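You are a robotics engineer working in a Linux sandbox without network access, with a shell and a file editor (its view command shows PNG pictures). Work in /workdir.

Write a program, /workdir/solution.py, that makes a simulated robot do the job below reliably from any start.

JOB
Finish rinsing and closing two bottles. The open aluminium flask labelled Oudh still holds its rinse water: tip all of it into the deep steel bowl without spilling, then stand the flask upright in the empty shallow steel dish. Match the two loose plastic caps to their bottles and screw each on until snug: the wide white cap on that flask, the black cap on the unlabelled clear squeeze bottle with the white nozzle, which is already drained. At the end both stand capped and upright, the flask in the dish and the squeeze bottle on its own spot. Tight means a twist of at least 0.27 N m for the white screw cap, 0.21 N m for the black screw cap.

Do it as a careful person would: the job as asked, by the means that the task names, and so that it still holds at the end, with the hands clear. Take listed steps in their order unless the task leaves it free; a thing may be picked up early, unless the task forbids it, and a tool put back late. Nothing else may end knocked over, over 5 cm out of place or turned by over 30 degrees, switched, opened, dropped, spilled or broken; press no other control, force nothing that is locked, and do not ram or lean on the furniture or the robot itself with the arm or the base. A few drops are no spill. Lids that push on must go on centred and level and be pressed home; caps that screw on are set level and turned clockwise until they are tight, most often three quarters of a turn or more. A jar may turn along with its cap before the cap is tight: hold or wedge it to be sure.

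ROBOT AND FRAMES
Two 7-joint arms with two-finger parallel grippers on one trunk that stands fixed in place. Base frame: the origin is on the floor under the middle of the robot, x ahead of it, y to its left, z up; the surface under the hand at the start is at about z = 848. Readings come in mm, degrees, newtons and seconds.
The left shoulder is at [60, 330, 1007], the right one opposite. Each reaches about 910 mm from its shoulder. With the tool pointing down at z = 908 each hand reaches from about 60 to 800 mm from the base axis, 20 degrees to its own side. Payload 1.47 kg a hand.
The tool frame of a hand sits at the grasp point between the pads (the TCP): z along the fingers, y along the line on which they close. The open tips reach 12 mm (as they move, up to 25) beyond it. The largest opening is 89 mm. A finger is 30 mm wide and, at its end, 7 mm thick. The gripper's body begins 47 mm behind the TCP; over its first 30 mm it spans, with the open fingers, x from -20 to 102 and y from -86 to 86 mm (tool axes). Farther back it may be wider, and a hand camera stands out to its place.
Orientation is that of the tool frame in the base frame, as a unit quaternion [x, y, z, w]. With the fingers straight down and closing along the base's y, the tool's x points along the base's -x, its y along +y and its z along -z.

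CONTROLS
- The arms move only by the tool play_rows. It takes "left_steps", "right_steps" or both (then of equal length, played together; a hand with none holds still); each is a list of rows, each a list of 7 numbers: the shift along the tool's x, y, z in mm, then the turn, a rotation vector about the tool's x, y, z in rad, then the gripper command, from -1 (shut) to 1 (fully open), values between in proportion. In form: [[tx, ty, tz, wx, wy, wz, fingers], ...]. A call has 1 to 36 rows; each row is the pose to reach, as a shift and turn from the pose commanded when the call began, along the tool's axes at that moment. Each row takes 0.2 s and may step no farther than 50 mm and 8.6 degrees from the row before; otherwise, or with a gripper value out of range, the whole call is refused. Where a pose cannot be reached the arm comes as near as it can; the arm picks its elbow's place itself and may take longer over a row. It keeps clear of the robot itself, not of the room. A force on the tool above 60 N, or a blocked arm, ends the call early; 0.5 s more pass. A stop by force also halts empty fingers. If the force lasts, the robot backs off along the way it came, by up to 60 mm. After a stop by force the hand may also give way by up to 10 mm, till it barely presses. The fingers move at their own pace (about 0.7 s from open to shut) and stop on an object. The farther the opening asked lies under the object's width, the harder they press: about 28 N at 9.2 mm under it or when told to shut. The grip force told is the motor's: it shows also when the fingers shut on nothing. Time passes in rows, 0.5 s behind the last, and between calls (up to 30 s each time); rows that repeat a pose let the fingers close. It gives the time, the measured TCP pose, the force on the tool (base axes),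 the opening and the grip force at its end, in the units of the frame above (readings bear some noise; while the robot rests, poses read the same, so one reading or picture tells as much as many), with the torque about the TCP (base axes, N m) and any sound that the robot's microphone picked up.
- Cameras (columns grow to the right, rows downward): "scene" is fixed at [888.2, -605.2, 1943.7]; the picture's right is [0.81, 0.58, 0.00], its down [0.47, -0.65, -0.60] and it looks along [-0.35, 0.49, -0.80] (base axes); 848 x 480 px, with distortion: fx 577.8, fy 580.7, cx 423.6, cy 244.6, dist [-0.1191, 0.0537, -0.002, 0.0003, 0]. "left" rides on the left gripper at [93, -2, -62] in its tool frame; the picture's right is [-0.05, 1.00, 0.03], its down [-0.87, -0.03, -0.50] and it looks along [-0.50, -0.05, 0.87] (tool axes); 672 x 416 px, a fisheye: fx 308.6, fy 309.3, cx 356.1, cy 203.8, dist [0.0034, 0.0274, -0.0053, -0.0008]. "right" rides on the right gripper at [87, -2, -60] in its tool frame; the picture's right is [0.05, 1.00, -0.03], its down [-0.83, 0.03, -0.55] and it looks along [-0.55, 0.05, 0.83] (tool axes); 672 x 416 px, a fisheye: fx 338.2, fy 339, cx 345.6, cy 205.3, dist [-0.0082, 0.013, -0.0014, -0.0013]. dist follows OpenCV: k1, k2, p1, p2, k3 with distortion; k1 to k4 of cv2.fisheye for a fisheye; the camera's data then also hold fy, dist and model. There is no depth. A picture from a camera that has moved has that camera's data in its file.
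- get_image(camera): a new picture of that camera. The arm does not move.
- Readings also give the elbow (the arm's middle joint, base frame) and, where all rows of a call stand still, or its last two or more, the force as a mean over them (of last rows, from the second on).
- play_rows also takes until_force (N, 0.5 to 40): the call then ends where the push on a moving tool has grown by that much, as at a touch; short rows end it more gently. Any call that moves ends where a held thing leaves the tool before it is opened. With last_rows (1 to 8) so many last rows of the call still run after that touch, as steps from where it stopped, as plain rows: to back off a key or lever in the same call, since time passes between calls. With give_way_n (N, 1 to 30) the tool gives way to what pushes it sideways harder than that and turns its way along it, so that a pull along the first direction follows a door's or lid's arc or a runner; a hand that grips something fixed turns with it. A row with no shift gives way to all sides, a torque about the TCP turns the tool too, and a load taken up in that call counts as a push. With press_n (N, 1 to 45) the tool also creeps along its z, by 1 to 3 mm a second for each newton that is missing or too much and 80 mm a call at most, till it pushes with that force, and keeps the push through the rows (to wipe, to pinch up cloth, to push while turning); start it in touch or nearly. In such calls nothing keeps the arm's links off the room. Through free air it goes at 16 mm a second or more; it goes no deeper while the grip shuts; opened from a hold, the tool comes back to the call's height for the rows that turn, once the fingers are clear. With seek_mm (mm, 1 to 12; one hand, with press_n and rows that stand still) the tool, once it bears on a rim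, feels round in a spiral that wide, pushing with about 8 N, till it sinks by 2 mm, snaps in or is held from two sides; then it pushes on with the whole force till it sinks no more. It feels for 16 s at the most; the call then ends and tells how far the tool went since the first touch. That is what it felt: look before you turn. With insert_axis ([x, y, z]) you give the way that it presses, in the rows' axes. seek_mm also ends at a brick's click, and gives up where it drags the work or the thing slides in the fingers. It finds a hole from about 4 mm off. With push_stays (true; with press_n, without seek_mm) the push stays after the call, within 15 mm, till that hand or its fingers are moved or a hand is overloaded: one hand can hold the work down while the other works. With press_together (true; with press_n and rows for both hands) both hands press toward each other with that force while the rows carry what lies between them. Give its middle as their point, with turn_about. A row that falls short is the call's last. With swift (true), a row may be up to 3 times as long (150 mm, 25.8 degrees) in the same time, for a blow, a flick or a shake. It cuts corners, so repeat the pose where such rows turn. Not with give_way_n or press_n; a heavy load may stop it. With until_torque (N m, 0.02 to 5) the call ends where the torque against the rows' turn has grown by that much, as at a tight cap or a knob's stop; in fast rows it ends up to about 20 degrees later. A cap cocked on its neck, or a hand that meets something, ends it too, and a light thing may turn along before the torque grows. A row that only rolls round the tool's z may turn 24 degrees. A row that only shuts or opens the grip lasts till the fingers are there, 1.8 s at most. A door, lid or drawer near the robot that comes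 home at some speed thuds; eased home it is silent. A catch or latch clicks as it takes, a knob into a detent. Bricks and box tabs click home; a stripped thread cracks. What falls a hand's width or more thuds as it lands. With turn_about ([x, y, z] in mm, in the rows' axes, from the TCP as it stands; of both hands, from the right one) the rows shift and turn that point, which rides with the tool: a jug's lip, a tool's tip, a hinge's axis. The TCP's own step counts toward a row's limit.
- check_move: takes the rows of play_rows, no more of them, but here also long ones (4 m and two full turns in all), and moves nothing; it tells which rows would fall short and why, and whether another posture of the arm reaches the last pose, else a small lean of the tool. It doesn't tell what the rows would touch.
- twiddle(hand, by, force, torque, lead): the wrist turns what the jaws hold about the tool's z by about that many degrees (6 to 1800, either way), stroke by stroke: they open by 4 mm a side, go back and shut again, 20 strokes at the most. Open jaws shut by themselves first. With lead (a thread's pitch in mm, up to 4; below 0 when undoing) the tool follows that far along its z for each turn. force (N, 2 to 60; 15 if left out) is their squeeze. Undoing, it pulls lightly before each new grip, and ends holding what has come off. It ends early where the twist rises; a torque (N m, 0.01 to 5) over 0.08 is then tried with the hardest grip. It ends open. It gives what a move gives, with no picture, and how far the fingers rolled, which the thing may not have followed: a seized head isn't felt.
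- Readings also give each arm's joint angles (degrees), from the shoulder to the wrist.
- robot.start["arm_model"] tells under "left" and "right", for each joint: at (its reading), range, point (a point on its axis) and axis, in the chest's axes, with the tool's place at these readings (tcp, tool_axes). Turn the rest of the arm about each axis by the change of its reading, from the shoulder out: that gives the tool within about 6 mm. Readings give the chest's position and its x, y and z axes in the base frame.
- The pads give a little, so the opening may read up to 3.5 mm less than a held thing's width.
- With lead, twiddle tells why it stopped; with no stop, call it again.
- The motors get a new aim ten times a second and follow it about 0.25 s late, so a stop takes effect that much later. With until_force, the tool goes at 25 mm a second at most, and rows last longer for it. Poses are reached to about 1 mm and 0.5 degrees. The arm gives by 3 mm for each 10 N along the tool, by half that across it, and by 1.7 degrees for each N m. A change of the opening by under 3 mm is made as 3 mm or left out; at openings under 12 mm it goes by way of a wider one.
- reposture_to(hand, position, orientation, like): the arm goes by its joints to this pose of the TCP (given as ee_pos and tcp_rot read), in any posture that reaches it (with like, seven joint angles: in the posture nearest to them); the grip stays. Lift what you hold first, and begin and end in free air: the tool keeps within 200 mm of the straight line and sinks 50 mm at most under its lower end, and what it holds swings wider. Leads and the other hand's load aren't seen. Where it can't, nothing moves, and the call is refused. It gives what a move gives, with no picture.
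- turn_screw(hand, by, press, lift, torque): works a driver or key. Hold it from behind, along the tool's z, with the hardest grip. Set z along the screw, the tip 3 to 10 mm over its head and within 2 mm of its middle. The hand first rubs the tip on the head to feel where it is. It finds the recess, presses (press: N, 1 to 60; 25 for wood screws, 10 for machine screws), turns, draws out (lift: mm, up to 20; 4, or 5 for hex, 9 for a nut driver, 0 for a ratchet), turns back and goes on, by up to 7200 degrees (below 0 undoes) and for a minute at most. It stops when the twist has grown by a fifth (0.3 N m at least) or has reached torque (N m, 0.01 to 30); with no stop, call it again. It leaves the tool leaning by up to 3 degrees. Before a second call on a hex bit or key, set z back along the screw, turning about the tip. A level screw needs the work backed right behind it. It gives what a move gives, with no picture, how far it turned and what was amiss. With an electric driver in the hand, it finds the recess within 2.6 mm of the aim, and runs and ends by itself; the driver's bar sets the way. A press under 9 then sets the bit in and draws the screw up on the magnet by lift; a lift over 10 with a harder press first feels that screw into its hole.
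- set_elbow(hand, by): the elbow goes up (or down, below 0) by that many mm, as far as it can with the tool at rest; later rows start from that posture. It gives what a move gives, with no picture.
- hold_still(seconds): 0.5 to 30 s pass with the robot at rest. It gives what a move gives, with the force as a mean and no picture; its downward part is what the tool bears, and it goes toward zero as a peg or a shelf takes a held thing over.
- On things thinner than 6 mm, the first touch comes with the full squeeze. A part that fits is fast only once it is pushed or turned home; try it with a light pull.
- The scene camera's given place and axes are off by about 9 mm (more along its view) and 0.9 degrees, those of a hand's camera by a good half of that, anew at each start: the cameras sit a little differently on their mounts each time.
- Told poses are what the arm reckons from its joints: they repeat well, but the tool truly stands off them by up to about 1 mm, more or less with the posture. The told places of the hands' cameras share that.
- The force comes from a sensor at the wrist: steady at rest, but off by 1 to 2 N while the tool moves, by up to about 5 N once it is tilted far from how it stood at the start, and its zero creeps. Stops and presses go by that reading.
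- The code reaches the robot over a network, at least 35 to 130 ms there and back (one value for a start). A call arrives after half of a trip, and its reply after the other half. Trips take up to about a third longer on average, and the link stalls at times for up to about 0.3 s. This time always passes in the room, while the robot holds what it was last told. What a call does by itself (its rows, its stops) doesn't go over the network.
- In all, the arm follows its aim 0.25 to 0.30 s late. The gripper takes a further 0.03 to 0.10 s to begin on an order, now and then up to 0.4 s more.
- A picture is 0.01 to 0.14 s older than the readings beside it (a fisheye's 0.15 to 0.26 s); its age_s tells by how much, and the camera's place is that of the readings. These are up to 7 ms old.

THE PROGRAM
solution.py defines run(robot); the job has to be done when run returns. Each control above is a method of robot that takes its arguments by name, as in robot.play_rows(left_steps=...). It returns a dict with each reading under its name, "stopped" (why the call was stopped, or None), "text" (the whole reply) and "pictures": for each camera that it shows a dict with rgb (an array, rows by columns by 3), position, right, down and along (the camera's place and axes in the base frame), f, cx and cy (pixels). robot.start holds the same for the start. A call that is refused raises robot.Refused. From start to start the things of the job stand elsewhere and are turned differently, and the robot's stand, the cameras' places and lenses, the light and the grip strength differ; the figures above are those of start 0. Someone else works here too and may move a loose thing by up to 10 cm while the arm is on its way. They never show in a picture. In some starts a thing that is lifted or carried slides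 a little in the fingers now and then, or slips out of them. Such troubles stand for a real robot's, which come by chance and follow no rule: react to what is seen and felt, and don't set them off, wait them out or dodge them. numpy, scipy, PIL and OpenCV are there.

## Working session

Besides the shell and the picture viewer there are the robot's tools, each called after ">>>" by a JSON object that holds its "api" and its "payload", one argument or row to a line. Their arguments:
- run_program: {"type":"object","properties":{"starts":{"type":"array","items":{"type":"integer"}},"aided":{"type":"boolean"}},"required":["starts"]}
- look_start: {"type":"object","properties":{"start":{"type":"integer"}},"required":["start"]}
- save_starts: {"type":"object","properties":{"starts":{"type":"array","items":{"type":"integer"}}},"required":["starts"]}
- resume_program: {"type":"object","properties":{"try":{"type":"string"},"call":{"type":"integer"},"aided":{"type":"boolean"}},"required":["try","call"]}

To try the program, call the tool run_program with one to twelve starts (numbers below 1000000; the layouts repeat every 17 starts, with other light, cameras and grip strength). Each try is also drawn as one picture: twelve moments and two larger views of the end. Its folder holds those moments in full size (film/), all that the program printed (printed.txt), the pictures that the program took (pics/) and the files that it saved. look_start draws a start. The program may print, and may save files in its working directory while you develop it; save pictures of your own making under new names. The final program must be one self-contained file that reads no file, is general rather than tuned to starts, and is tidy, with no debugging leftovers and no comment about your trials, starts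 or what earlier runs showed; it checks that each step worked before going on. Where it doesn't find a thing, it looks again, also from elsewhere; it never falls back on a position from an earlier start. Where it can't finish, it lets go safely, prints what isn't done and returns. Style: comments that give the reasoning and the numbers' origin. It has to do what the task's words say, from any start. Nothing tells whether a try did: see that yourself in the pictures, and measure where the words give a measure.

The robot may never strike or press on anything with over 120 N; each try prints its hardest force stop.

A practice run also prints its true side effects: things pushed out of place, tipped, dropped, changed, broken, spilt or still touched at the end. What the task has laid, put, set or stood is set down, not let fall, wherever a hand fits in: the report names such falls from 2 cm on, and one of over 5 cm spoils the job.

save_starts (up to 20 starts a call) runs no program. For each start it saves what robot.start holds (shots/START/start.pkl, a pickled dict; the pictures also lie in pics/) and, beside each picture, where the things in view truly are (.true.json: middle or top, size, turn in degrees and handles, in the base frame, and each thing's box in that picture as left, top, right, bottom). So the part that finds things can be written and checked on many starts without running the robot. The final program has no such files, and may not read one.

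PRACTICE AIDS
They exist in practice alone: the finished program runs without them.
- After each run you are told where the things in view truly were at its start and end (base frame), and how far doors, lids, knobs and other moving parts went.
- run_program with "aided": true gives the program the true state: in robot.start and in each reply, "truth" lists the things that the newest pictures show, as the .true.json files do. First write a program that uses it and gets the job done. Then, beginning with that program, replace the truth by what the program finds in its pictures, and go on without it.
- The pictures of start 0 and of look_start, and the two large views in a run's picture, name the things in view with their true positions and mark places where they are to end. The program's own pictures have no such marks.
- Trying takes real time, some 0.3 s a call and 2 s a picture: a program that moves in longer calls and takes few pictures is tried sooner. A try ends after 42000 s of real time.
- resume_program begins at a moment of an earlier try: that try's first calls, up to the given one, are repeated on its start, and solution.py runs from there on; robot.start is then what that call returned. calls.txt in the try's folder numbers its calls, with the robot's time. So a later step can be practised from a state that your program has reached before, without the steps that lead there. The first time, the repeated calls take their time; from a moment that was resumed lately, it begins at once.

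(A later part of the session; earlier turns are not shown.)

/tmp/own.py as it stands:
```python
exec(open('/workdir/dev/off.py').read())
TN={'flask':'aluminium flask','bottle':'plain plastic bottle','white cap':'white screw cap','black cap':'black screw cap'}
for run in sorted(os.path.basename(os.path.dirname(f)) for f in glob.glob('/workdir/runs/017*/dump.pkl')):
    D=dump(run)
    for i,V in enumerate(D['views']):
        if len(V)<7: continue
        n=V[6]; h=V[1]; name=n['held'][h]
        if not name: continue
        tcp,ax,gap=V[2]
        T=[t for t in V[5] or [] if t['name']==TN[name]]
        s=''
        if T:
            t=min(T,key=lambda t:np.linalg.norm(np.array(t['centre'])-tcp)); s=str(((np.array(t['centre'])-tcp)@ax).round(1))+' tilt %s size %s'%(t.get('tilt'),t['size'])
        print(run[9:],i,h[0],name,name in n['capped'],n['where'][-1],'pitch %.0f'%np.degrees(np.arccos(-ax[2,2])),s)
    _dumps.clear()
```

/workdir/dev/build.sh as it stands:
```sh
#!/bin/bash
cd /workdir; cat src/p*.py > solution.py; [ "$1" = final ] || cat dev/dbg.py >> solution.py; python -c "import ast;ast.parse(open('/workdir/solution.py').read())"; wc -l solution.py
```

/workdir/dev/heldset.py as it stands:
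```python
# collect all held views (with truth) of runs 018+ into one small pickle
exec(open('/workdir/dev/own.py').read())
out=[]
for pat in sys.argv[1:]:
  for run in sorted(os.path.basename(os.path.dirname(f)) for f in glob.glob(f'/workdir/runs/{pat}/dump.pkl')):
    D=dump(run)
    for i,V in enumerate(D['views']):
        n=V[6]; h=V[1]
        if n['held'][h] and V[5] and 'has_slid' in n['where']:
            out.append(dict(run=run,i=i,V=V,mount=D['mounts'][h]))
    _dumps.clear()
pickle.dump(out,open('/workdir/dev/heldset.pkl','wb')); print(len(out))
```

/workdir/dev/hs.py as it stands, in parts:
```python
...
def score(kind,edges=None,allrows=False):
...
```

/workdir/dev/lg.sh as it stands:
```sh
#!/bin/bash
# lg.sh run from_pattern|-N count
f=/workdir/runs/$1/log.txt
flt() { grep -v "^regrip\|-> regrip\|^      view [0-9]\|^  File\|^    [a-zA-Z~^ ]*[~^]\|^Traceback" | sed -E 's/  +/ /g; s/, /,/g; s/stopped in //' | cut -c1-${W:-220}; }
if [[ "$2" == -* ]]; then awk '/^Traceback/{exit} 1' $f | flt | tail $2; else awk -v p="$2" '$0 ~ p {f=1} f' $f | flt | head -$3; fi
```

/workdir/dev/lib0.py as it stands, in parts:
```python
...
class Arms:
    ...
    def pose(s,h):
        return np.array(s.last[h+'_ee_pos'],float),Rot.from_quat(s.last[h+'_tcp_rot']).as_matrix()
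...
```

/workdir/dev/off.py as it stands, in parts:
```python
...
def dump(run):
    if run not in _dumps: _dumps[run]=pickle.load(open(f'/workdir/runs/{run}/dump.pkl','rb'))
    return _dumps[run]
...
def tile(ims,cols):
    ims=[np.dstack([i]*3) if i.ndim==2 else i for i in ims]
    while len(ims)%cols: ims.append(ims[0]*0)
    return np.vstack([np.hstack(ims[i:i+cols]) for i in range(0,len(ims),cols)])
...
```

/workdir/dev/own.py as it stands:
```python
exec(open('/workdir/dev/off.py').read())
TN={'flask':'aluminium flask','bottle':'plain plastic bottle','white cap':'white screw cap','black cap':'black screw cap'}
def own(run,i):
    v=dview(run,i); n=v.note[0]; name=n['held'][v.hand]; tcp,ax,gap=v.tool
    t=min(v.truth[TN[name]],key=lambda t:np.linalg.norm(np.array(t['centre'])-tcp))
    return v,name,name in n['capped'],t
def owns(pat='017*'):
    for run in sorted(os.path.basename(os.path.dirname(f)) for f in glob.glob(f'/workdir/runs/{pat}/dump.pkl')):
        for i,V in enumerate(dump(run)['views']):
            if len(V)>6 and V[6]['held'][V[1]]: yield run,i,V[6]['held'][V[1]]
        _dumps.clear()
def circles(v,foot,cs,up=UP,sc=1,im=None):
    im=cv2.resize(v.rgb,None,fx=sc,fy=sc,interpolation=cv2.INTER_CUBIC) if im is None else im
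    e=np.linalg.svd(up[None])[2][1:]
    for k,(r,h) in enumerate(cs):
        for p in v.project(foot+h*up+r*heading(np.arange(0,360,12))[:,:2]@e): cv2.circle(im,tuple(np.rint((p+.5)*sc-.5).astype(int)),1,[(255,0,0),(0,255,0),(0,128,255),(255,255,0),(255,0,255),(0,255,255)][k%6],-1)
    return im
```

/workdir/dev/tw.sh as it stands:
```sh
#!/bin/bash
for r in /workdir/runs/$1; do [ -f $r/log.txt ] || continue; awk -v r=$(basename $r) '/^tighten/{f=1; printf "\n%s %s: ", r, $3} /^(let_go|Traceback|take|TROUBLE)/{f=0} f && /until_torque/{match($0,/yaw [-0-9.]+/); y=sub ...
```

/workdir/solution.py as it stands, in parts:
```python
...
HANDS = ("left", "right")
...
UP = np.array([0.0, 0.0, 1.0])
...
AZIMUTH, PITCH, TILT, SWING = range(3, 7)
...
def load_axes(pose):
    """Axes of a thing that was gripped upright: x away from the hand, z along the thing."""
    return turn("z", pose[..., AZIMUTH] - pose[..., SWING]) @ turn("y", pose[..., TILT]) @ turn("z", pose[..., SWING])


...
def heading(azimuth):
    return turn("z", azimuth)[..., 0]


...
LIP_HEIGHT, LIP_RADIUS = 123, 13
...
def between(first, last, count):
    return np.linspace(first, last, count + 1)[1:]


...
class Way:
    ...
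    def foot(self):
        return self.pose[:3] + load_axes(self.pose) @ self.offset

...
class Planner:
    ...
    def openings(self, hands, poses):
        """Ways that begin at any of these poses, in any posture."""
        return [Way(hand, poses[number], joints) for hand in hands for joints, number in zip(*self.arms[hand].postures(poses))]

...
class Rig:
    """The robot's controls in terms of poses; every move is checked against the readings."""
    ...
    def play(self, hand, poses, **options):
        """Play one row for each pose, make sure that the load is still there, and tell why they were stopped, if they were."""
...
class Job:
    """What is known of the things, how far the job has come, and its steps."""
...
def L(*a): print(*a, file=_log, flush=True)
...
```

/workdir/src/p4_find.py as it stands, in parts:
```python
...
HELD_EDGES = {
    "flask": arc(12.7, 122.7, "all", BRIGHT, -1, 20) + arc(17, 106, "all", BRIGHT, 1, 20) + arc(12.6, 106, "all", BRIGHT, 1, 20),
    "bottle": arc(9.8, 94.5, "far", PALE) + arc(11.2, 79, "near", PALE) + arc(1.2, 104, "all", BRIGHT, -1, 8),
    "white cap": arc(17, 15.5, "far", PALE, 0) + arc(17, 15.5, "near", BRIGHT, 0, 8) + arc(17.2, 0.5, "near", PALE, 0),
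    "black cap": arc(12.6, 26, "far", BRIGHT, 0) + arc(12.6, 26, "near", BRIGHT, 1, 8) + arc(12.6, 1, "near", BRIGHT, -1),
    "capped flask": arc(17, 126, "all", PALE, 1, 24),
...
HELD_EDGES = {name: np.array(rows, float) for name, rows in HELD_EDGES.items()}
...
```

>>> {"api": "run_program", "payload": {
  "starts": [21,22,24,25,26,19],
  "aided": true
}}

```text
start 21: the program ran to its end; ended at 724 s after 339 calls; force stops 0; side effects: none; picture: runs/024_start21/film.png
truly, at the start (base frame, mm): aluminium flask middle [727.0, 16.0, 772.0], turned 84.0 degrees; steel wash bowl middle [649.0, -117.0, 743.0], turned 65.0 degrees; steel drip dish middle [834.0, -15.0, 719.0], turned 84.0 degrees; plain plastic bottle middle [396.0, -169.0, 886.0], turned 84.0 degrees; white nozzle middle [396.0, -169.0, 932.0], turned 84.0 degrees; roll-on bottle middle [366.0, 25.0, 874.0], turned 84.0 degrees; black screw cap middle [460.0, -227.0, 854.0], turned 84.0 degrees; roller plug middle [380.0, -77.0, 847.0], turned -50.0 degrees; atomiser button middle [549.0, 242.0, 808.0], slid to -0.0 (shut 0.0, open 6.0); oil pump middle [404.0, 438.0, 899.0], slid to -0.0 (shut 0.0, open 13.0)
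truly, at the end (base frame, mm): aluminium flask middle [832.0, -13.0, 776.0], turned 130.0 degrees; steel wash bowl middle [649.0, -117.0, 743.0], turned 65.0 degrees; steel drip dish middle [834.0, -15.0, 719.0], turned 84.0 degrees; plain plastic bottle middle [393.0, -170.0, 886.0], turned 84.0 degrees; oil pump middle [404.0, 438.0, 899.0], slid to -0.0 (shut 0.0, open 13.0); black screw cap middle [393.0, -170.0, 934.0], turned 9.0 degrees; pump bottle middle [390.0, 440.0, 793.0], turned 84.0 degrees; glass stirring rod middle [331.0, 336.0, 770.0], turned 122.0 degrees; black screw cap middle [464.0, -468.0, 804.0], turned 87.0 degrees; black screw cap middle [425.0, -555.0, 804.0], turned 85.0 degrees; steel tumbler middle [339.0, 323.0, 746.0], turned 122.0 degrees; attar stock bottle middle [464.0, -468.0, 756.0], turned 87.0 degrees; black screw cap middle [445.0, -647.0, 804.0], turned 84.0 degrees; gold cap middle [292.0, -666.0, 785.0], turned 136.0 degrees
truly, parts that move: atomiser button slides from 0 (shut) to 6 (open) mm: -0 at the start, -0 to -0 on the way, -0 at the end; oil pump slides from 0 (shut) to 13 (open) mm: -0 at the start, -0 to -0 on the way, -0 at the end; kitchen scale tare button slides from 0 (shut) to 2 (open) mm: -0 at the start, -0 to -0 on the way, -0 at the end; gift case lid turns from 0 (shut) to 105 (open) degrees: -0 at the start, -0 to -0 on the way, -0 at the end; syringe plunger slides from 0 (shut) to 58 (open) mm: -0 at the start, -0 to -0 on the way, -0 at the end
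The white cap is tight: 0.48 N m after 273 degrees.
The black cap is tight: 0.38 N m after 455 degrees.
Done: the flask is emptied, and both bottles stand capped in their places.
robot 724 s, cpu 96 s, 406 MB

start 22: the program ran to its end; ended at 673 s after 313 calls; force stops 0; side effects: none; picture: runs/024_start22/film.png
truly, at the start (base frame, mm): aluminium flask middle [704.0, 102.0, 786.0], turned 95.0 degrees; steel wash bowl middle [682.0, -67.0, 757.0], turned -164.0 degrees; steel drip dish middle [815.0, 91.0, 733.0], turned 95.0 degrees; plain plastic bottle middle [414.0, -143.0, 900.0], turned 95.0 degrees; white nozzle middle [414.0, -143.0, 946.0], turned 95.0 degrees; roll-on bottle middle [348.0, 41.0, 888.0], turned 95.0 degrees; black screw cap middle [488.0, -188.0, 867.0], turned 95.0 degrees; roller plug middle [381.0, -56.0, 860.0], turned -39.0 degrees; atomiser button middle [465.0, 302.0, 822.0], slid to -0.0 (shut 0.0, open 6.0); oil pump middle [307.0, 454.0, 913.0], slid to -0.0 (shut 0.0, open 13.0)
truly, at the end (base frame, mm): aluminium flask middle [815.0, 92.0, 790.0], turned 97.0 degrees; steel wash bowl middle [682.0, -67.0, 757.0], turned -164.0 degrees; steel drip dish middle [815.0, 91.0, 733.0], turned 95.0 degrees; plain plastic bottle middle [414.0, -142.0, 900.0], turned 90.0 degrees; oil pump middle [307.0, 454.0, 913.0], slid to -0.0 (shut 0.0, open 13.0); black screw cap middle [414.0, -142.0, 948.0], turned -4.0 degrees; pump bottle middle [293.0, 453.0, 806.0], turned 95.0 degrees; glass stirring rod middle [274.0, 319.0, 784.0], turned 38.0 degrees; atomiser button middle [465.0, 302.0, 822.0], slid to -0.0 (shut 0.0, open 6.0); black screw cap middle [538.0, -424.0, 818.0], turned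 98.0 degrees; steel tumbler middle [262.0, 310.0, 759.0], turned 38.0 degrees; black screw cap middle [515.0, -516.0, 818.0], turned 96.0 degrees; gold cap middle [414.0, -624.0, 799.0], turned 145.0 degrees; rose water atomiser middle [465.0, 302.0, 767.0], turned 109.0 degrees; gift case lid middle [282.0, 601.0, 761.0], turned to -0.0 degrees (shut 0.0, open 105.0); roll-on bottle middle [348.0, 41.0, 888.0], turned 95.0 degrees
truly, parts that move: atomiser button slides from 0 (shut) to 6 (open) mm: -0 at the start, -0 to -0 on the way, -0 at the end; oil pump slides from 0 (shut) to 13 (open) mm: -0 at the start, -0 to -0 on the way, -0 at the end; syringe plunger slides from 0 (shut) to 58 (open) mm: -0 at the start, -0 to -0 on the way, -0 at the end; gift case lid turns from 0 (shut) to 105 (open) degrees: -0 at the start, -0 to -0 on the way, -0 at the end
The white cap is tight: 0.46 N m after 286 degrees.
The black cap is tight: 0.35 N m after 456 degrees.
Done: the flask is emptied, and both bottles stand capped in their places.
robot 673 s, cpu 80 s, 504 MB

start 24: the program ran to its end; ended at 760 s after 353 calls; force stops 0; side effects: none; picture: runs/024_start24/film.png
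truly, at the start (base frame, mm): aluminium flask middle [523.0, -148.0, 780.0], turned -92.0 degrees; steel wash bowl middle [557.0, 22.0, 751.0], turned -60.0 degrees; steel drip dish middle [414.0, -124.0, 727.0], turned -92.0 degrees; plain plastic bottle middle [840.0, 61.0, 894.0], turned -92.0 degrees; white screw cap middle [500.0, -237.0, 726.0], turned -92.0 degrees
truly, at the end (base frame, mm): aluminium flask middle [413.0, -124.0, 784.0], turned -65.0 degrees; steel wash bowl middle [557.0, 22.0, 751.0], turned -60.0 degrees; steel drip dish middle [415.0, -124.0, 727.0], turned -92.0 degrees; plain plastic bottle middle [841.0, 60.0, 894.0], turned -82.0 degrees; white screw cap middle [413.0, -124.0, 841.0], turned 41.0 degrees; tester card middle [310.0, -511.0, 718.0], turned -92.0 degrees
truly, parts that move: syringe plunger slides from 0 (shut) to 58 (open) mm: -0 at the start, -0 to -0 on the way, -0 at the end; atomiser button slides from 0 (shut) to 6 (open) mm: -0 at the start, -0 to -0 on the way, -0 at the end; oil pump slides from 0 (shut) to 13 (open) mm: -0 at the start, -0 to -0 on the way, -0 at the end; kitchen scale tare button slides from 0 (shut) to 2 (open) mm: -0 at the start, -0 to -0 on the way, -0 at the end
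The white cap is tight: 0.45 N m after 275 degrees.
The black cap is tight: 0.34 N m after 453 degrees.
Done: the flask is emptied, and both bottles stand capped in their places.
robot 760 s, cpu 92 s, 422 MB

start 25: the program ran to its end; ended at 781 s after 338 calls; force stops 0; side effects: none; picture: runs/024_start25/film.png
truly, at the start (base frame, mm): aluminium flask middle [546.0, -170.0, 767.0], turned -91.0 degrees; steel wash bowl middle [599.0, -38.0, 739.0], turned -8.0 degrees; steel drip dish middle [436.0, -147.0, 715.0], turned -91.0 degrees; plain plastic bottle middle [861.0, 43.0, 882.0], turned -91.0 degrees; white screw cap middle [524.0, -259.0, 714.0], turned -91.0 degrees
truly, at the end (base frame, mm): aluminium flask middle [436.0, -147.0, 771.0], turned -77.0 degrees; steel wash bowl middle [599.0, -38.0, 739.0], turned -8.0 degrees; steel drip dish middle [436.0, -147.0, 715.0], turned -91.0 degrees; plain plastic bottle middle [862.0, 42.0, 882.0], turned -91.0 degrees; white screw cap middle [436.0, -147.0, 828.0], turned 59.0 degrees
truly, parts that move: syringe plunger slides from 0 (shut) to 58 (open) mm: -0 at the start, -0 to -0 on the way, -0 at the end; atomiser button slides from 0 (shut) to 6 (open) mm: -0 at the start, -0 to -0 on the way, -0 at the end; oil pump slides from 0 (shut) to 13 (open) mm: -0 at the start, -0 to -0 on the way, -0 at the end; kitchen scale tare button slides from 0 (shut) to 2 (open) mm: -0 at the start, -0 to -0 on the way, -0 at the end
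The white cap is tight: 0.50 N m after 274 degrees.
The black cap is tight: 0.35 N m after 454 degrees.
Done: the flask is emptied, and both bottles stand capped in their places.
robot 781 s, cpu 121 s, 463 MB

start 26: the program ran to its end; ended at 684 s after 323 calls; force stops 0; side effects: none; picture: runs/024_start26/film.png
truly, at the start (base frame, mm): aluminium flask middle [689.0, 60.0, 773.0], turned 92.0 degrees; steel wash bowl middle [633.0, -102.0, 744.0], turned -128.0 degrees; steel drip dish middle [799.0, 43.0, 720.0], turned 92.0 degrees; plain plastic bottle middle [385.0, -169.0, 887.0], turned 92.0 degrees; white nozzle middle [385.0, -169.0, 933.0], turned 92.0 degrees; roller plug middle [357.0, -79.0, 847.0], turned -42.0 degrees; black screw cap middle [457.0, -217.0, 854.0], turned 92.0 degrees; roll-on bottle middle [330.0, 19.0, 874.0], turned 92.0 degrees
truly, at the end (base frame, mm): aluminium flask middle [799.0, 45.0, 777.0], turned 98.0 degrees; steel wash bowl middle [633.0, -102.0, 744.0], turned -128.0 degrees; steel drip dish middle [799.0, 43.0, 720.0], turned 92.0 degrees; plain plastic bottle middle [385.0, -168.0, 887.0], turned 89.0 degrees; oil pump middle [311.0, 434.0, 900.0], slid to -0.0 (shut 0.0, open 13.0); black screw cap middle [385.0, -168.0, 935.0], turned -1.0 degrees; pump bottle middle [297.0, 434.0, 793.0], turned 92.0 degrees; atomiser button middle [494.0, 359.0, 809.0], slid to -0.0 (shut 0.0, open 6.0); black screw cap middle [494.0, -456.0, 805.0], turned 95.0 degrees; glass stirring rod middle [364.0, 294.0, 771.0], turned 53.0 degrees; black screw cap middle [466.0, -547.0, 805.0], turned 93.0 degrees; steel tumbler middle [355.0, 282.0, 746.0], turned 53.0 degrees; gift case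 lid middle [314.0, 586.0, 748.0], turned to -0.0 degrees (shut 0.0, open 105.0); roller plug middle [357.0, -79.0, 847.0], turned -42.0 degrees; rose water atomiser middle [494.0, 359.0, 754.0], turned 67.0 degrees; gold cap middle [333.0, -664.0, 786.0], turned 74.0 degrees
truly, parts that move: atomiser button slides from 0 (shut) to 6 (open) mm: -0 at the start, -0 to -0 on the way, -0 at the end; oil pump slides from 0 (shut) to 13 (open) mm: -0 at the start, -0 to -0 on the way, -0 at the end; kitchen scale tare button slides from 0 (shut) to 2 (open) mm: -0 at the start, -0 to -0 on the way, -0 at the end; gift case lid turns from 0 (shut) to 105 (open) degrees: -0 at the start, -0 to -0 on the way, -0 at the end; syringe plunger slides from 0 (shut) to 58 (open) mm: -0 at the start, -0 to -0 on the way, -0 at the end
The white cap is tight: 0.50 N m after 270 degrees.
The black cap is tight: 0.41 N m after 454 degrees.
Done: the flask is emptied, and both bottles stand capped in their places.
robot 684 s, cpu 79 s, 379 MB

start 19: the program ran to its end; ended at 724 s after 332 calls; force stops 0; side effects: none; picture: runs/024_start19/film.png
truly, at the start (base frame, mm): aluminium flask middle [557.0, -153.0, 775.0], turned -89.0 degrees; steel wash bowl middle [581.0, -10.0, 747.0], turned 106.0 degrees; steel drip dish middle [447.0, -136.0, 723.0], turned -89.0 degrees; plain plastic bottle middle [862.0, 74.0, 890.0], turned -89.0 degrees
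truly, at the end (base frame, mm): aluminium flask middle [447.0, -135.0, 779.0], turned -73.0 degrees; steel wash bowl middle [581.0, -10.0, 747.0], turned 106.0 degrees; steel drip dish middle [447.0, -136.0, 723.0], turned -89.0 degrees; plain plastic bottle middle [862.0, 72.0, 890.0], turned -89.0 degrees; white screw cap middle [447.0, -135.0, 836.0], turned -118.0 degrees
truly, parts that move: syringe plunger slides from 0 (shut) to 58 (open) mm: -0 at the start, -0 to -0 on the way, -0 at the end; atomiser button slides from 0 (shut) to 6 (open) mm: -0 at the start, -0 to -0 on the way, -0 at the end; oil pump slides from 0 (shut) to 13 (open) mm: -0 at the start, -0 to -0 on the way, -0 at the end
The white cap is tight: 0.48 N m after 272 degrees.
The black cap is tight: 0.37 N m after 441 degrees.
Done: the flask is emptied, and both bottles stand capped in their places.
robot 724 s, cpu 88 s, 432 MB
```

```bash
cd /workdir && ls runs | tail -8 && grep -c "has_slid True" runs/024*/log.txt; grep -c "seek_mm" runs/024*/log.txt; grep -h "TROUBLE\|REFUSED\|sound\|thud" runs/024*/log.txt | cut -c1-200; dev/tw.sh "024*"; python dev/heldset.py "019*" "024*"; cat > /tmp/a.py <<'EOF'
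exec(open('/workdir/dev/hs.py').read())
HS=[c for c in HS if c['run'].startswith('024')]
for k in HELD_EDGES: score(k)
EOF
python /tmp/a.py
```

```text
022_start20
023_start11
024_start19
024_start21
024_start22
024_start24
024_start25
024_start26
runs/024_start19/log.txt:0
runs/024_start21/log.txt:0
runs/024_start22/log.txt:0
runs/024_start24/log.txt:0
runs/024_start25/log.txt:0
runs/024_start26/log.txt:2
runs/024_start19/log.txt:2
runs/024_start21/log.txt:1
runs/024_start22/log.txt:1
runs/024_start24/log.txt:2
runs/024_start25/log.txt:1
runs/024_start26/log.txt:2

024_start19 flask: -1 [232] 0 -1 [232] 0 -1 [232] 1 1 [S-78] 34 43 49 
024_start19 bottle: -1 [-83] 0 0 [-83] 0 0 [-83] 0 0 [-83] 1 -1 [-83] 1 0 [S-42] 25 37 
024_start21 flask: 1 [-86] 0 0 [-86] 1 -2 [-86] 0 1 [S-36] 8 43 49 
024_start21 bottle: 0 [223] 0 0 [223] 0 -1 [223] 0 -1 [223] -1 -1 [223] 0 0 [S252] 5 5 26 38 
024_start22 flask: 0 [268] 2 -1 [268] 0 -1 [268] 0 -1 [S-56] 39 45 
024_start22 bottle: 0 [220] 2 0 [220] 3 0 [220] 2 -1 [220] 2 -1 [220] 1 -1 [S249] 10 17 18 22 34 
024_start24 flask: 1 [37] 0 0 [37] 1 1 [37] 1 0 [S86] 3 35 45 
024_start24 bottle: 1 [238] 2 1 [238] 1 1 [238] 2 1 [238] 2 1 [238] 1 0 [S-85] 3 3 3 28 27 28 0 [S-43] 2 21 34 
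024_start25 flask: 1 [244] 1 0 [244] 2 -1 [244] 1 0 [S-65] 7 22 50 
024_start25 bottle: 0 [238] 2 0 [238] 2 0 [238] 1 0 [238] 2 0 [238] 1 0 [S268] 10 9 32 30 35 
024_start26 flask: 1 [-83] 2 1 [-83] 1 1 [-83] 2 2 [S-31] 21 43 52 
024_start26 bottle: 2 [220] 2 0 [220] 1 0 [220] 1 0 [220] 0 0 [220] 0 0 [S249] 5 33 32 41 
185
   024_start26 29 pitch 58 before [-0.9  1.6 -0.4] after [-4.4  1.6  4.2] tilt true 0 est 2 (lean 2) 0.50
   024_start26 30 pitch 56 before [-4.8  0.7  4. ] after [-3.3  0.7  3.9] tilt true 2 est 1 (lean -1) 0.50
   024_start26 31 pitch 56 before [-4.2  0.   3.9] after [-2.7  0.4  1.7] tilt true 2 est 1 (lean -1) 0.54
flask 37 rms [1.42 0.62 1.37 0.9  0.64] max [4.38 1.57 4.18 2.   0.72] min cl 0.50
bottle 6 rms [1.12 0.87 0.8  1.   0.75] max [1.87 1.58 1.22 2.   0.81] min cl 0.68
   024_start26 35 pitch 0 before [-3.1  0.4 -0.4] after [-1.3  1.   1. ] tilt true 0 est 0 (lean 0) 0.58
   024_start26 36 pitch 0 before [-3.2  1.8 -2.1] after [1.  1.4 1.5] tilt true 0 est 0 (lean 0) 0.59
   024_start26 38 pitch 0 before [1.9 1.1 1.5] after [2.7 1.1 1.9] tilt true 0 est 0 (lean 0) 0.58
white cap 16 rms [1.37 0.64 0.98 0.5  0.58] max [2.67 1.39 1.86 1.   0.65] min cl 0.50
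   024_start25 44 pitch 0 before [-2.7  0.5 -1. ] after [-0.6  0.5  0.8] tilt true 0 est 1 (lean -1) 0.56
black cap 18 rms [0.95 0.82 1.15 0.94 0.6 ] max [1.85 1.45 2.49 2.   0.73] min cl 0.48
   024_start22 39 pitch 58 before [-1.2 -0.   1.2] after [-0.5  0.8  2.7] tilt true 0 est 0 (lean 0) 0.70
   024_start26 41 pitch 67 before [-2.1  0.5  0.9] after [-1.1  0.5  2.5] tilt true 0 est 1 (lean -1) 0.76
   024_start26 42 pitch 67 before [-0.9  1.3  0.9] after [-2.8  0.9  1.8] tilt true 0 est 2 (lean 2) 0.77
capped flask 6 rms [1.38 0.77 2.23 1.22 0.78] max [2.82 0.86 2.67 2.   0.86] min cl 0.70
capped bottle 6 rms [1.46 0.94 0.93 1.58 0.76] max [1.94 1.83 1.48 2.   0.79] min cl 0.73
```

View /workdir/runs/024_start21/film.png

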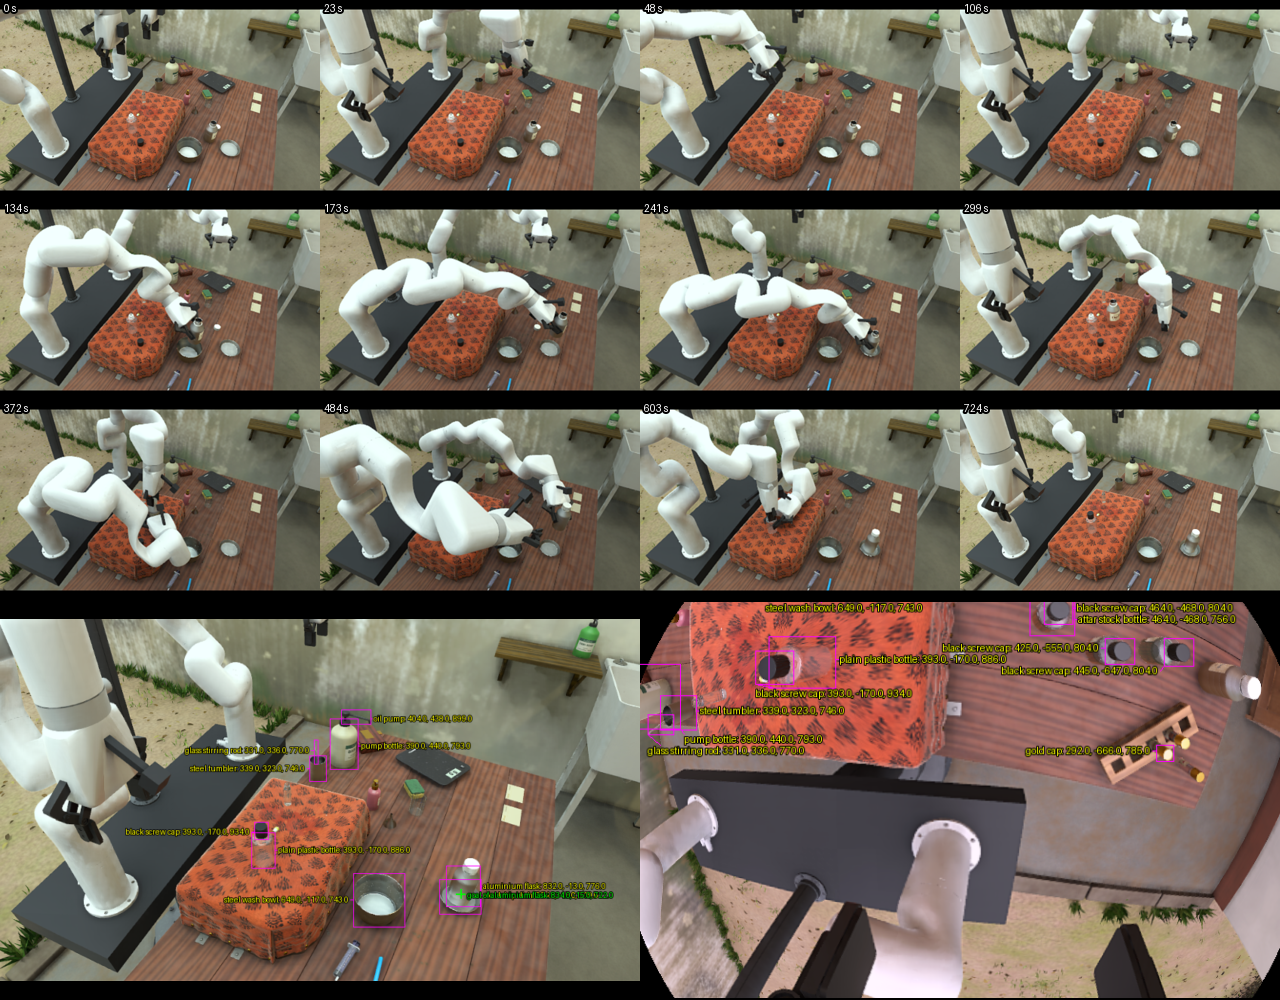

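```bash
cd /workdir && W=330 dev/lg.sh 024_start19 "^pour" 34; echo; W=330 dev/lg.sh 024_start21 "^pour" 34 | grep -v TRUE
```

```text
pour right
carry right . bowl
 66 t129 play_r r [ 555.5 -157.9 893. ] yaw 71.9 F [0.5,-0.2,-1.5] T [0.11,0.02,0.06] g 56.4 q [4,11,-1,129,82,53,-132] 
has_slid right
 67 t130 hold_s r [ 555.6 -157.8 892.7] yaw 71.9 F [0.5,-0.2,-1.4] T [0.1,0.02,0.07] g 56.4 q [4,11,-1,129,83,53,-132] 
 TRUE aluminium flask [557.0,-154.0,896.0] foot [834.0,957.0] yaw -89.0 tilt 0
 slide [-0.2 0.4 -0.8] 0.0 0.72
 -> has_slid False
 69 t133 play_r r [595.5 -14.6 893.4] yaw 86.9 F [0.2,-0.3,-1.4] T [0.11,0.02,0.04] g 56.4 q [12,28,5,107,75,54,-124] 
has_slid right
 70 t134 hold_s r [595.5 -14.6 893.2] yaw 86.7 F [0.4,-0.4,-1.3] T [0.1,0.03,0.05] g 56.4 q [12,28,5,107,75,54,-124] 
 TRUE aluminium flask [596.0,-10.0,896.0] foot [834.0,957.0] yaw -74.0 tilt 0
 slide [ 0.4 0.6 -1. ] 0.0 0.72
 -> has_slid False
 72 t136 hold_s r [595.5 -14.6 893.2] yaw 86.9 F [0.3,-0.3,-1.2] T [0.09,0.03,0.04] g 56.4 q [12,28,5,107,75,54,-124] 
has_moved bowl view22 7
 refine ['bowl'] [581.1 -9. 714.9] -> [579.2 -12.1 714.9] 0.42
 refine ['bowl'] [578.1 -12. 714.9] -> [579.2 -12.1 714.9] 0.42
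 refine ['bowl'] [ 683.1 -105. 714.9] -> [ 683. -105. 714.9] 0.27
 refine ['bowl'] [659.1 90. 714.9] -> [658.6 88.8 714.9] 0.19
 refine ['bowl'] [656.1 -36. 714.9] -> [657.2 -36.9 714.9] 0.19
 -> has_moved False
 -> carry Way(right 1.7 lift [555,-158,893,72,58,0,0] q[4,11,-1,129,83,54,-132] | cross [596,-15,893,87,58,0,0] q[12,28,4,107,75,54,-124] | tip [555,4,913,27,58,135,50] q[8,52,1,82,77,101,12] | lift [596,-15,893,87,58,0,0] q[12,28,4,107,75,54,-124] | cross [447,-140,893,87,58,0,0] q[4,1,-1,142,73,62,-137] | lower [447,-140,777,8
 74 check every row is in reach
 75 t140 play_r r [529.1 -36.6 850.9] yaw 50.5 F [0.1,-0.2,-0.9] T [0.05,0.03,0.0] g 56.4 q [20,34,-4,96,44,73,-52] 
 76 t145 play_r r [526.9 -12.8 855.9] yaw -10.3 F [0.1,-0.5,-1.2] T [0.09,0.06,-0.03] g 56.4 q [16,49,-4,78,54,95,-15] 
 77 t150 play_r r [555.4 3.7 913.2] yaw -62.9 F [0.1,-0.7,-0.9] T [0.07,0.03,-0.03] g 56.4 q [7,51,3,82,76,101,13] 
 78 t155 hold_s r [555.5 3.6 912.9] yaw -62.9 F [0.1,-0.6,-0.9] T [0.07,0.04,-0.01] g 56.4 q [7,52,3,82,76,101,13] 
 79 t160 play_r r [524.8 -32.1 846.7] yaw 36.9 F [0.3,-0.4,-0.6] T [0.06,0.06,0.0] g 56.4 q [20,38,-5,90,45,80,-42] 
 80 t164 play_r r [595.8 -15. 893.3] yaw 86.9 F [0.3,-0.6,-1.0] T [0.15,0.03,0.05] g 56.4 q [11,28,5,107,75,54,-124] 
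has_slid right
 81 t166 hold_s r [595.5 -15.1 893.1] yaw 86.9 F [0.2,-0.6,-1.1] T [0.15,0.03,0.03] g 56.4 q [11,28,5,107,75,54,-124] 
 slide [1.1 0.4 0.4] 1.0 0.70
 -> has_slid False

pour right
carry right . bowl
 66 t127 play_r r [721.6 19.8 889. ] yaw -36.0 F [1.5,0.3,-1.9] T [-0.1,0.02,-0.15] g 57.6 q [41,57,0,60,-65,66,108] 
has_slid right
 67 t128 hold_s r [721.7 19.7 888.8] yaw -36.0 F [1.8,0.3,-1.9] T [-0.1,0.02,-0.17] g 57.6 q [41,57,0,60,-65,66,108] 
 slide [-1.3 0. -1.2] -1.0 0.62
 -> has_slid False
 69 t132 play_r r [ 657.3 -113.3 888.8] yaw -21.0 F [1.8,-0.1,-1.7] T [-0.03,0.03,-0.08] g 57.6 q [35,24,-7,112,-91,38,126] 
has_slid right
 70 t133 hold_s r [ 657.1 -112.8 888.8] yaw -21.0 F [2.0,-0.2,-1.5] T [-0.01,0.08,-0.07] g 57.6 q [35,25,-7,112,-91,39,126] 
 slide [0.7 0.4 4.8] 2.0 0.62
 -> has_slid False
 72 t134 hold_s r [ 657.1 -112.8 888.8] yaw -21.0 F [1.6,-0.1,-1.7] T [-0.03,0.02,-0.08] g 57.6 q [35,25,-7,112,-91,39,126] 
has_moved bowl view22 7
 refine ['bowl'] [ 647.6 -114.3 711.1] -> [ 651.1 -113.8 711.1] 0.56
 -> has_moved False
 -> carry Way(right 3.1 lift [722,20,889,-36,58,0,0] q[41,57,1,60,-66,67,108] | cross [657,-112,889,-21,58,0,0] q[34,25,-5,112,-91,39,126] | tip [666,-156,888,69,58,135,-30] q[39,47,-1,88,-81,87,-24] | lift [657,-112,889,-21,58,0,0] q[34,25,-5,112,-91,39,126] | cross [826,-13,889,-6,58,0,0] q[25,57,2,62,-77,28,93] | lower [826,-
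 74 check every row is in reach
 75 t138 play_r r [ 601.4 -154.2 834.5] yaw 19.2 F [1.0,0.4,-1.2] T [-0.07,0.1,-0.07] g 57.6 q [18,30,9,102,-37,57,30] 
 76 t144 play_r r [ 631.2 -175.6 831.9] yaw 70.5 F [1.0,1.7,-1.4] T [-0.24,0.08,-0.15] g 57.6 q [27,48,7,78,-50,84,-7] 
 77 t150 play_r r [ 666.5 -155.5 887.5] yaw 121.1 F [1.2,0.8,-1.4] T [-0.14,-0.06,-0.23] g 57.6 q [39,47,-1,88,-80,86,-24] 
 78 t154 hold_s r [ 666.5 -155.5 887.4] yaw 121.2 F [1.1,0.9,-1.5] T [-0.15,-0.07,-0.21] g 57.6 q [39,47,-1,88,-80,86,-24] 
 79 t159 play_r r [ 607.3 -165.2 824.6] yaw 35.2 F [1.0,1.0,-0.7] T [-0.15,0.12,-0.09] g 57.6 q [19,36,11,93,-39,68,16] 
 80 t165 play_r r [ 657.9 -112. 888.9] yaw -21.0 F [1.2,-0.5,-1.2] T [0.01,0.01,-0.01] g 57.6 q [35,25,-7,112,-90,38,126] 
has_slid right
 81 t166 hold_s r [ 657.6 -111.9 889. ] yaw -21.0 F [1.5,-0.2,-1.3] T [-0.02,0.01,-0.06] g 57.6 q [35,25,-7,112,-90,38,126] 
 slide [-0.2 -0.6 1.2] 0.0 0.61
 -> has_slid False
 -> pour True
put right
carry right . dish
 83 t167 play_r r [ 657.6 -111.9 889. ] yaw -21.0 F [1.4,-0.3,-1.3] T [-0.01,0.0,-0.03] g 57.6 q [35,25,-7,112,-90,38,126] 
```

```bash
cd /workdir && cat > /tmp/a.py <<'EOF'
exec(open('/workdir/dev/off.py').read())
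n=dump('024_start19')['views'][21][6]; pose=n['poses']['right']; off=n['offsets']['right']; foot=pose[:3]+load_axes(pose)@off
aim=np.r_[foot[:2],n['feet']['bowl'][2]+65]; swing,drift=50,-60; tilts=np.arange(60,166,7.5)
for height,rise in ((28,25),(50,25),(70,30)):
    poses=np.tile(pose,(len(tilts),1)); poses[:,TILT],poses[:,SWING]=tilts,swing; poses[:,AZIMUTH]+=drift*(np.minimum(tilts,135)/135)**1.5
    level=height+(153-height)*np.cos(np.radians(tilts)).clip(0)**1.4+rise*(tilts/30-3.5).clip(0)
    lip=aim+level[:,None]*UP-8*heading(poses[:,AZIMUTH]-swing)
    poses[:,:3]=lip-load_axes(poses)@(off+LIP_HEIGHT*UP+LIP_RADIUS*heading(-swing))
    print(height,poses[0],poses[10])
    if abs(poses[10,2]-913)<2: keep=poses
test='''

def run(robot):
    rig=Rig(robot); P=np.array(%r); rig.poses["right"]=P[0]; rig.openings["right"]=0
    def snap(tag):
        for c in HANDS: cv2.imwrite(f"{c}_{tag}.png", robot.get_image(camera=c)["pictures"][c]["rgb"][...,::-1])
    for p in P[1:]:
        rig.play("right", between(rig.poses["right"],p,4)); snap("%%03d"%%p[TILT])
        print(p[TILT], rig.state["right_wrist_force"], [l for l in rig.state["text"].splitlines() if not l.startswith(("left","right","chest","time"))][-1:][0][:120])
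        if p[TILT]==135: robot.hold_still(seconds=4); snap("135z")
''' % keep.round(2).tolist()
open('/workdir/solution.py','w').write(src+test)
EOF
python /tmp/a.py
```

```text
28 [528.8  -37.04 837.03  69.22  58.    60.    50.  ] [555.42   3.56 890.7   27.    58.   135.    50.  ]
50 [528.8  -37.04 850.7   69.22  58.    60.    50.  ] [555.42   3.56 912.7   27.    58.   135.    50.  ]
70 [528.8  -37.04 863.12  69.22  58.    60.    50.  ] [555.42   3.56 937.7   27.    58.   135.    50.  ]
```

>>> {"api": "resume_program", "payload": {
  "try": "024_start19",
  "call": 75
}}

```text
start 19: the program crashed; ended at 142 s after 3 calls; force stops 0; side effects: oudh flask tipped; oudh flask is still touched; picture: runs/025_start19/film.png
truly, at the start (base frame, mm): aluminium flask middle [557.0, -153.0, 775.0], turned -89.0 degrees; steel wash bowl middle [581.0, -10.0, 747.0], turned 106.0 degrees; steel drip dish middle [447.0, -136.0, 723.0], turned -89.0 degrees; plain plastic bottle middle [862.0, 74.0, 890.0], turned -89.0 degrees
truly, at the end (base frame, mm): aluminium flask middle [528.0, -30.0, 845.0], turned -83.0 degrees; steel wash bowl middle [581.0, -10.0, 747.0], turned 106.0 degrees; steel drip dish middle [447.0, -136.0, 723.0], turned -89.0 degrees; plain plastic bottle middle [862.0, 74.0, 890.0], turned -89.0 degrees; felt pen middle [555.0, 138.0, 718.0], turned 9.0 degrees; syringe plunger middle [624.0, 132.0, 723.0], slid to -0.0 (shut 0.0, open 58.0); syringe middle [626.0, 150.0, 723.0], turned -95.0 degrees; white screw cap middle [539.0, -244.0, 722.0], turned -89.0 degrees; black screw cap middle [791.0, 122.0, 857.0], turned -89.0 degrees; roller plug middle [543.0, 277.0, 724.0], turned 108.0 degrees; roller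 plug middle [583.0, 277.0, 724.0], turned 16.0 degrees; steel plug dish middle [562.0, 282.0, 722.0], turned -89.0 degrees; roller plug middle [551.0, 299.0, 724.0], turned 41.0 degrees; roller plug middle [574.0, 301.0, 724.0], turned 83.0 degrees; white nozzle middle [862.0, 74.0, 936.0], turned -89.0 degrees; roller plug middle [889.0, -16.0, 850.0], turned 137.0 degrees
truly, parts that move: syringe plunger slides from 0 (shut) to 58 (open) mm: -0 at the start, -0 to -0 on the way, -0 at the end; atomiser button slides from 0 (shut) to 6 (open) mm: -0 at the start, -0 to -0 on the way, -0 at the end; oil pump slides from 0 (shut) to 13 (open) mm: -0 at the start, -0 to -0 on the way, -0 at the end
Traceback (most recent call last):
  File "solution.py", line 1555, in run
    print(p[TILT], rig.state["right_wrist_force"], [l for l in rig.state["text"].splitlines() if not l.startswith(("left","right","chest","time"))][-1:][0][:120])
                                                   ~~~~~~~~~~~~~~~~~~~~~~~~~~~~~~~~~~~~~~~~~~~~~~~~~~~~~~~~~~~~~~~~~~~~~~~~~~~~~~~~~~~~~~~~~~~~~~~~~~~~~^^^
IndexError: list index out of range
```

```bash
cd /workdir && sed -i '/^        print(p\[TILT\]/d' solution.py && tail -8 solution.py | cut -c1-160
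```

```text
def run(robot):
    rig=Rig(robot); P=np.array([[528.8, -37.04, 850.7, 69.22, 58.0, 60.0, 50.0], [525.49, -33.46, 847.12, 65.79, 58.0, 67.5, 50.0], [523.42, -29.08, 844.57, 62.
    def snap(tag):
        for c in HANDS: cv2.imwrite(f"{c}_{tag}.png", robot.get_image(camera=c)["pictures"][c]["rgb"][...,::-1])
    for p in P[1:]:
        rig.play("right", between(rig.poses["right"],p,4)); snap("%03d"%p[TILT])
        if p[TILT]==135: robot.hold_still(seconds=4); snap("135z")
```

>>> {"api": "resume_program", "payload": {
  "try": "024_start19",
  "call": 75
}}

```text
start 19: the program ran to its end; ended at 168 s after 45 calls; force stops 0; side effects: oudh flask tipped; oudh flask is still touched; picture: runs/026_start19/film.png
truly, at the start (base frame, mm): aluminium flask middle [557.0, -153.0, 775.0], turned -89.0 degrees; steel wash bowl middle [581.0, -10.0, 747.0], turned 106.0 degrees; steel drip dish middle [447.0, -136.0, 723.0], turned -89.0 degrees; plain plastic bottle middle [862.0, 74.0, 890.0], turned -89.0 degrees
truly, at the end (base frame, mm): aluminium flask middle [586.0, -6.0, 943.0], turned -93.0 degrees; steel wash bowl middle [581.0, -10.0, 747.0], turned 106.0 degrees; steel drip dish middle [447.0, -136.0, 723.0], turned -89.0 degrees; plain plastic bottle middle [862.0, 74.0, 890.0], turned -89.0 degrees; black screw cap middle [791.0, 122.0, 857.0], turned -89.0 degrees; syringe plunger middle [624.0, 132.0, 723.0], slid to -0.0 (shut 0.0, open 58.0); felt pen middle [555.0, 138.0, 718.0], turned 9.0 degrees; syringe middle [626.0, 150.0, 723.0], turned -95.0 degrees; white nozzle middle [862.0, 74.0, 936.0], turned -89.0 degrees; roller plug middle [889.0, -16.0, 850.0], turned 137.0 degrees; white screw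 cap middle [539.0, -244.0, 722.0], turned -89.0 degrees; roll-on bottle middle [916.0, -115.0, 877.0], turned -89.0 degrees; roller plug middle [583.0, 277.0, 724.0], turned 16.0 degrees; roller plug middle [543.0, 277.0, 724.0], turned 108.0 degrees; steel plug dish middle [562.0, 282.0, 722.0], turned -89.0 degrees; roller plug middle [574.0, 301.0, 724.0], turned 83.0 degrees
truly, parts that move: syringe plunger slides from 0 (shut) to 58 (open) mm: -0 at the start, -0 to -0 on the way, -0 at the end
```

```bash
cd /workdir && dev/build.sh && python - <<'EOF'
import cv2,glob,numpy as np
fs=sorted(glob.glob('runs/026_start19/right_*.png')); ims=[]
for f in fs:
    im=cv2.resize(cv2.imread(f)[40:416,130:560],None,fx=.75,fy=.75,interpolation=cv2.INTER_AREA); cv2.putText(im,f.split('_')[-1][:-4],(5,20),0,.7,(0,255,255),2); ims.append(im)
while len(ims)%5: ims.append(ims[0]*0)
cv2.imwrite('dev/m.png',np.vstack([np.hstack(ims[i:i+5]) for i in range(0,len(ims),5)]))
EOF
```

```text
1626 solution.py
```

View /workdir/dev/m.png

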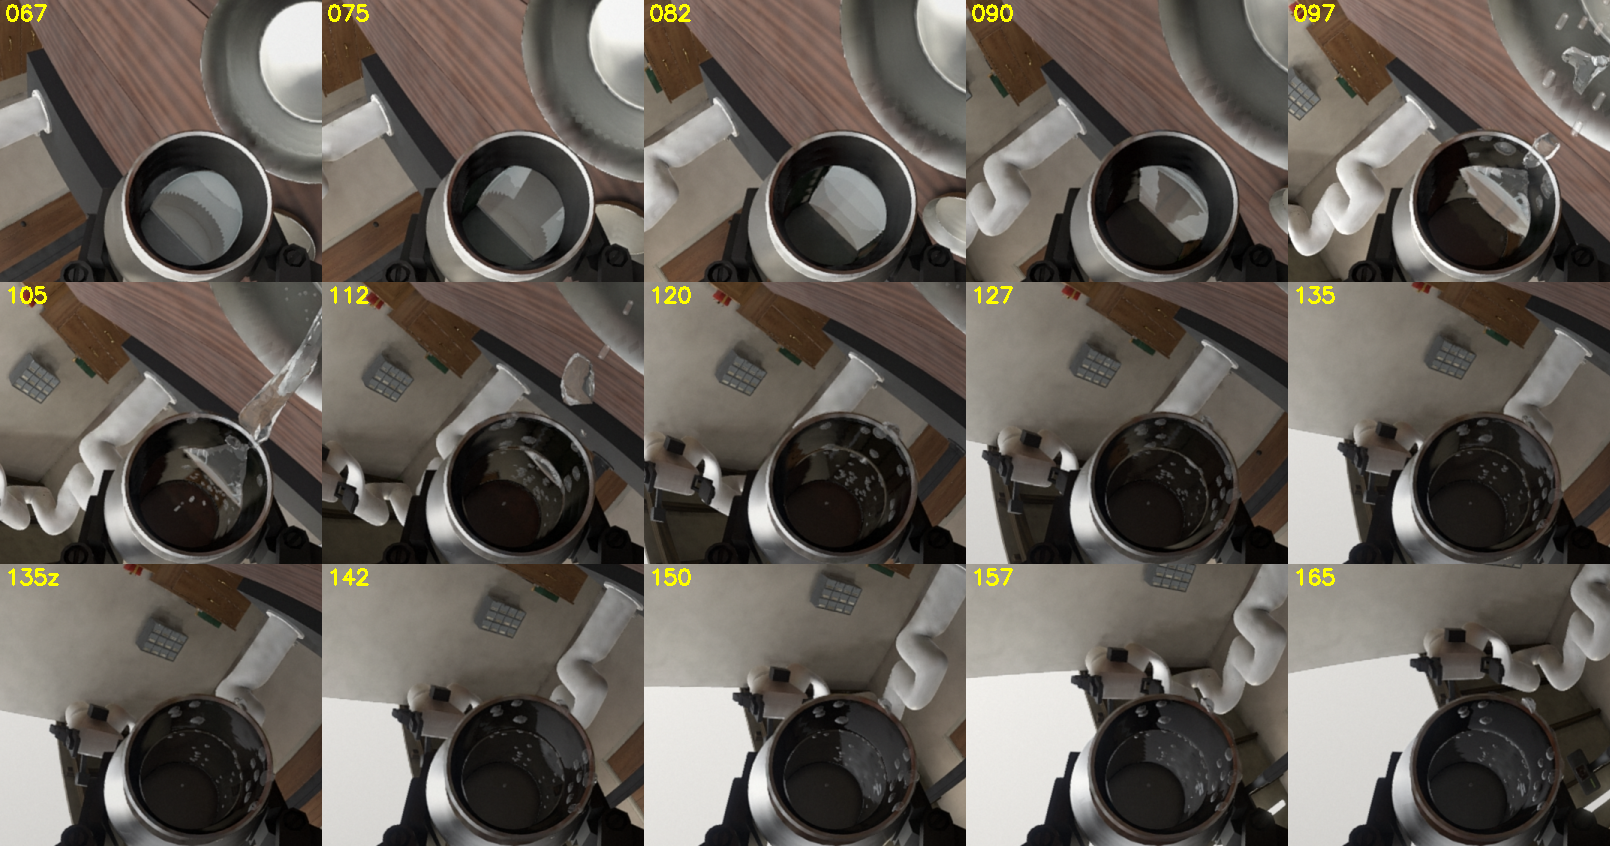

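```bash
cd /workdir && cat > dev/moved.py <<'EOF'
import glob,re,sys,numpy as np
for f in sorted(sum((glob.glob(f'/workdir/runs/{p}/log.txt') for p in sys.argv[1:]),[])):
    first={}; out=[]; touched=set(); t='0'
    for l in open(f):
        m=re.match(r'\s+\d+ t(\d+)',l)
        if m: t=m[1]
        if l.startswith('take'): touched.add(l.strip().split(') ')[-1])
        m=re.match(r'\s+TRUE (.*?) \[(.*?)\]',l)
        if m:
            n={'aluminium flask':'flask','plain plastic bottle':'bottle','white screw cap':'white cap','black screw cap':'black cap'}.get(m[1],m[1]); p=np.array(m[2].split(','),float)
            if abs(p[1])>330 or n in touched: continue
            if n in first and np.linalg.norm(first[n]-p)>6: out.append((n,t,(p-first[n]).tolist()))
            first[n]=p
    if out: print(f.split('/')[-2],out)
EOF
python dev/moved.py "01[1-9]*" "02*"; echo done; ls runs/*/log.txt | sed 's/.*start//; s/\/.*//' | sort -nu | tr '\n' ' '
```

```text
014_start3 [('black cap', '15', [-13.0, 241.0, -50.0])]
015_start3 [('black cap', '15', [-13.0, 241.0, -50.0])]
019_start20 [('black cap', '18', [-13.0, 241.0, -50.0])]
done
0 1 2 3 4 5 6 7 8 9 10 11 12 13 14 15 16 18 19 20 21 22 24 25 26 
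```

```bash
cd /workdir && cat > dev/fake.py <<'EOF'

_todo = {"empty_flask": [("bowl", (-25, 30)), ("flask", (30, 30)), ("dish", (-20, -55))], "flask": [("white cap", (-60, 25))], "bottle": [("bottle", (-35, -25)), ("black cap", (-10, -70))]}
def _fake(self, key):
    if _todo[key]:
        n, d = _todo[key].pop(0); d = np.r_[d, 0.]
        if self.feet["dish"][0] > 650: d *= (1, 1, 1) if n in ("dish", "flask", "white cap") else (-1, -1, 1)
        self.feet[n] = self.feet[n] + d; L("FAKE", n, d); print("fake", n)
_ef, _cl = Job.empty_flask, Job.close
def _ef2(self): _fake(self, "empty_flask"); _ef(self)
def _cl2(self, b): _fake(self, b); _cl(self, b)
Job.empty_flask, Job.close = _ef2, _cl2
EOF
dev/build.sh; cat dev/fake.py >> solution.py
```

```text
1626 solution.py
```

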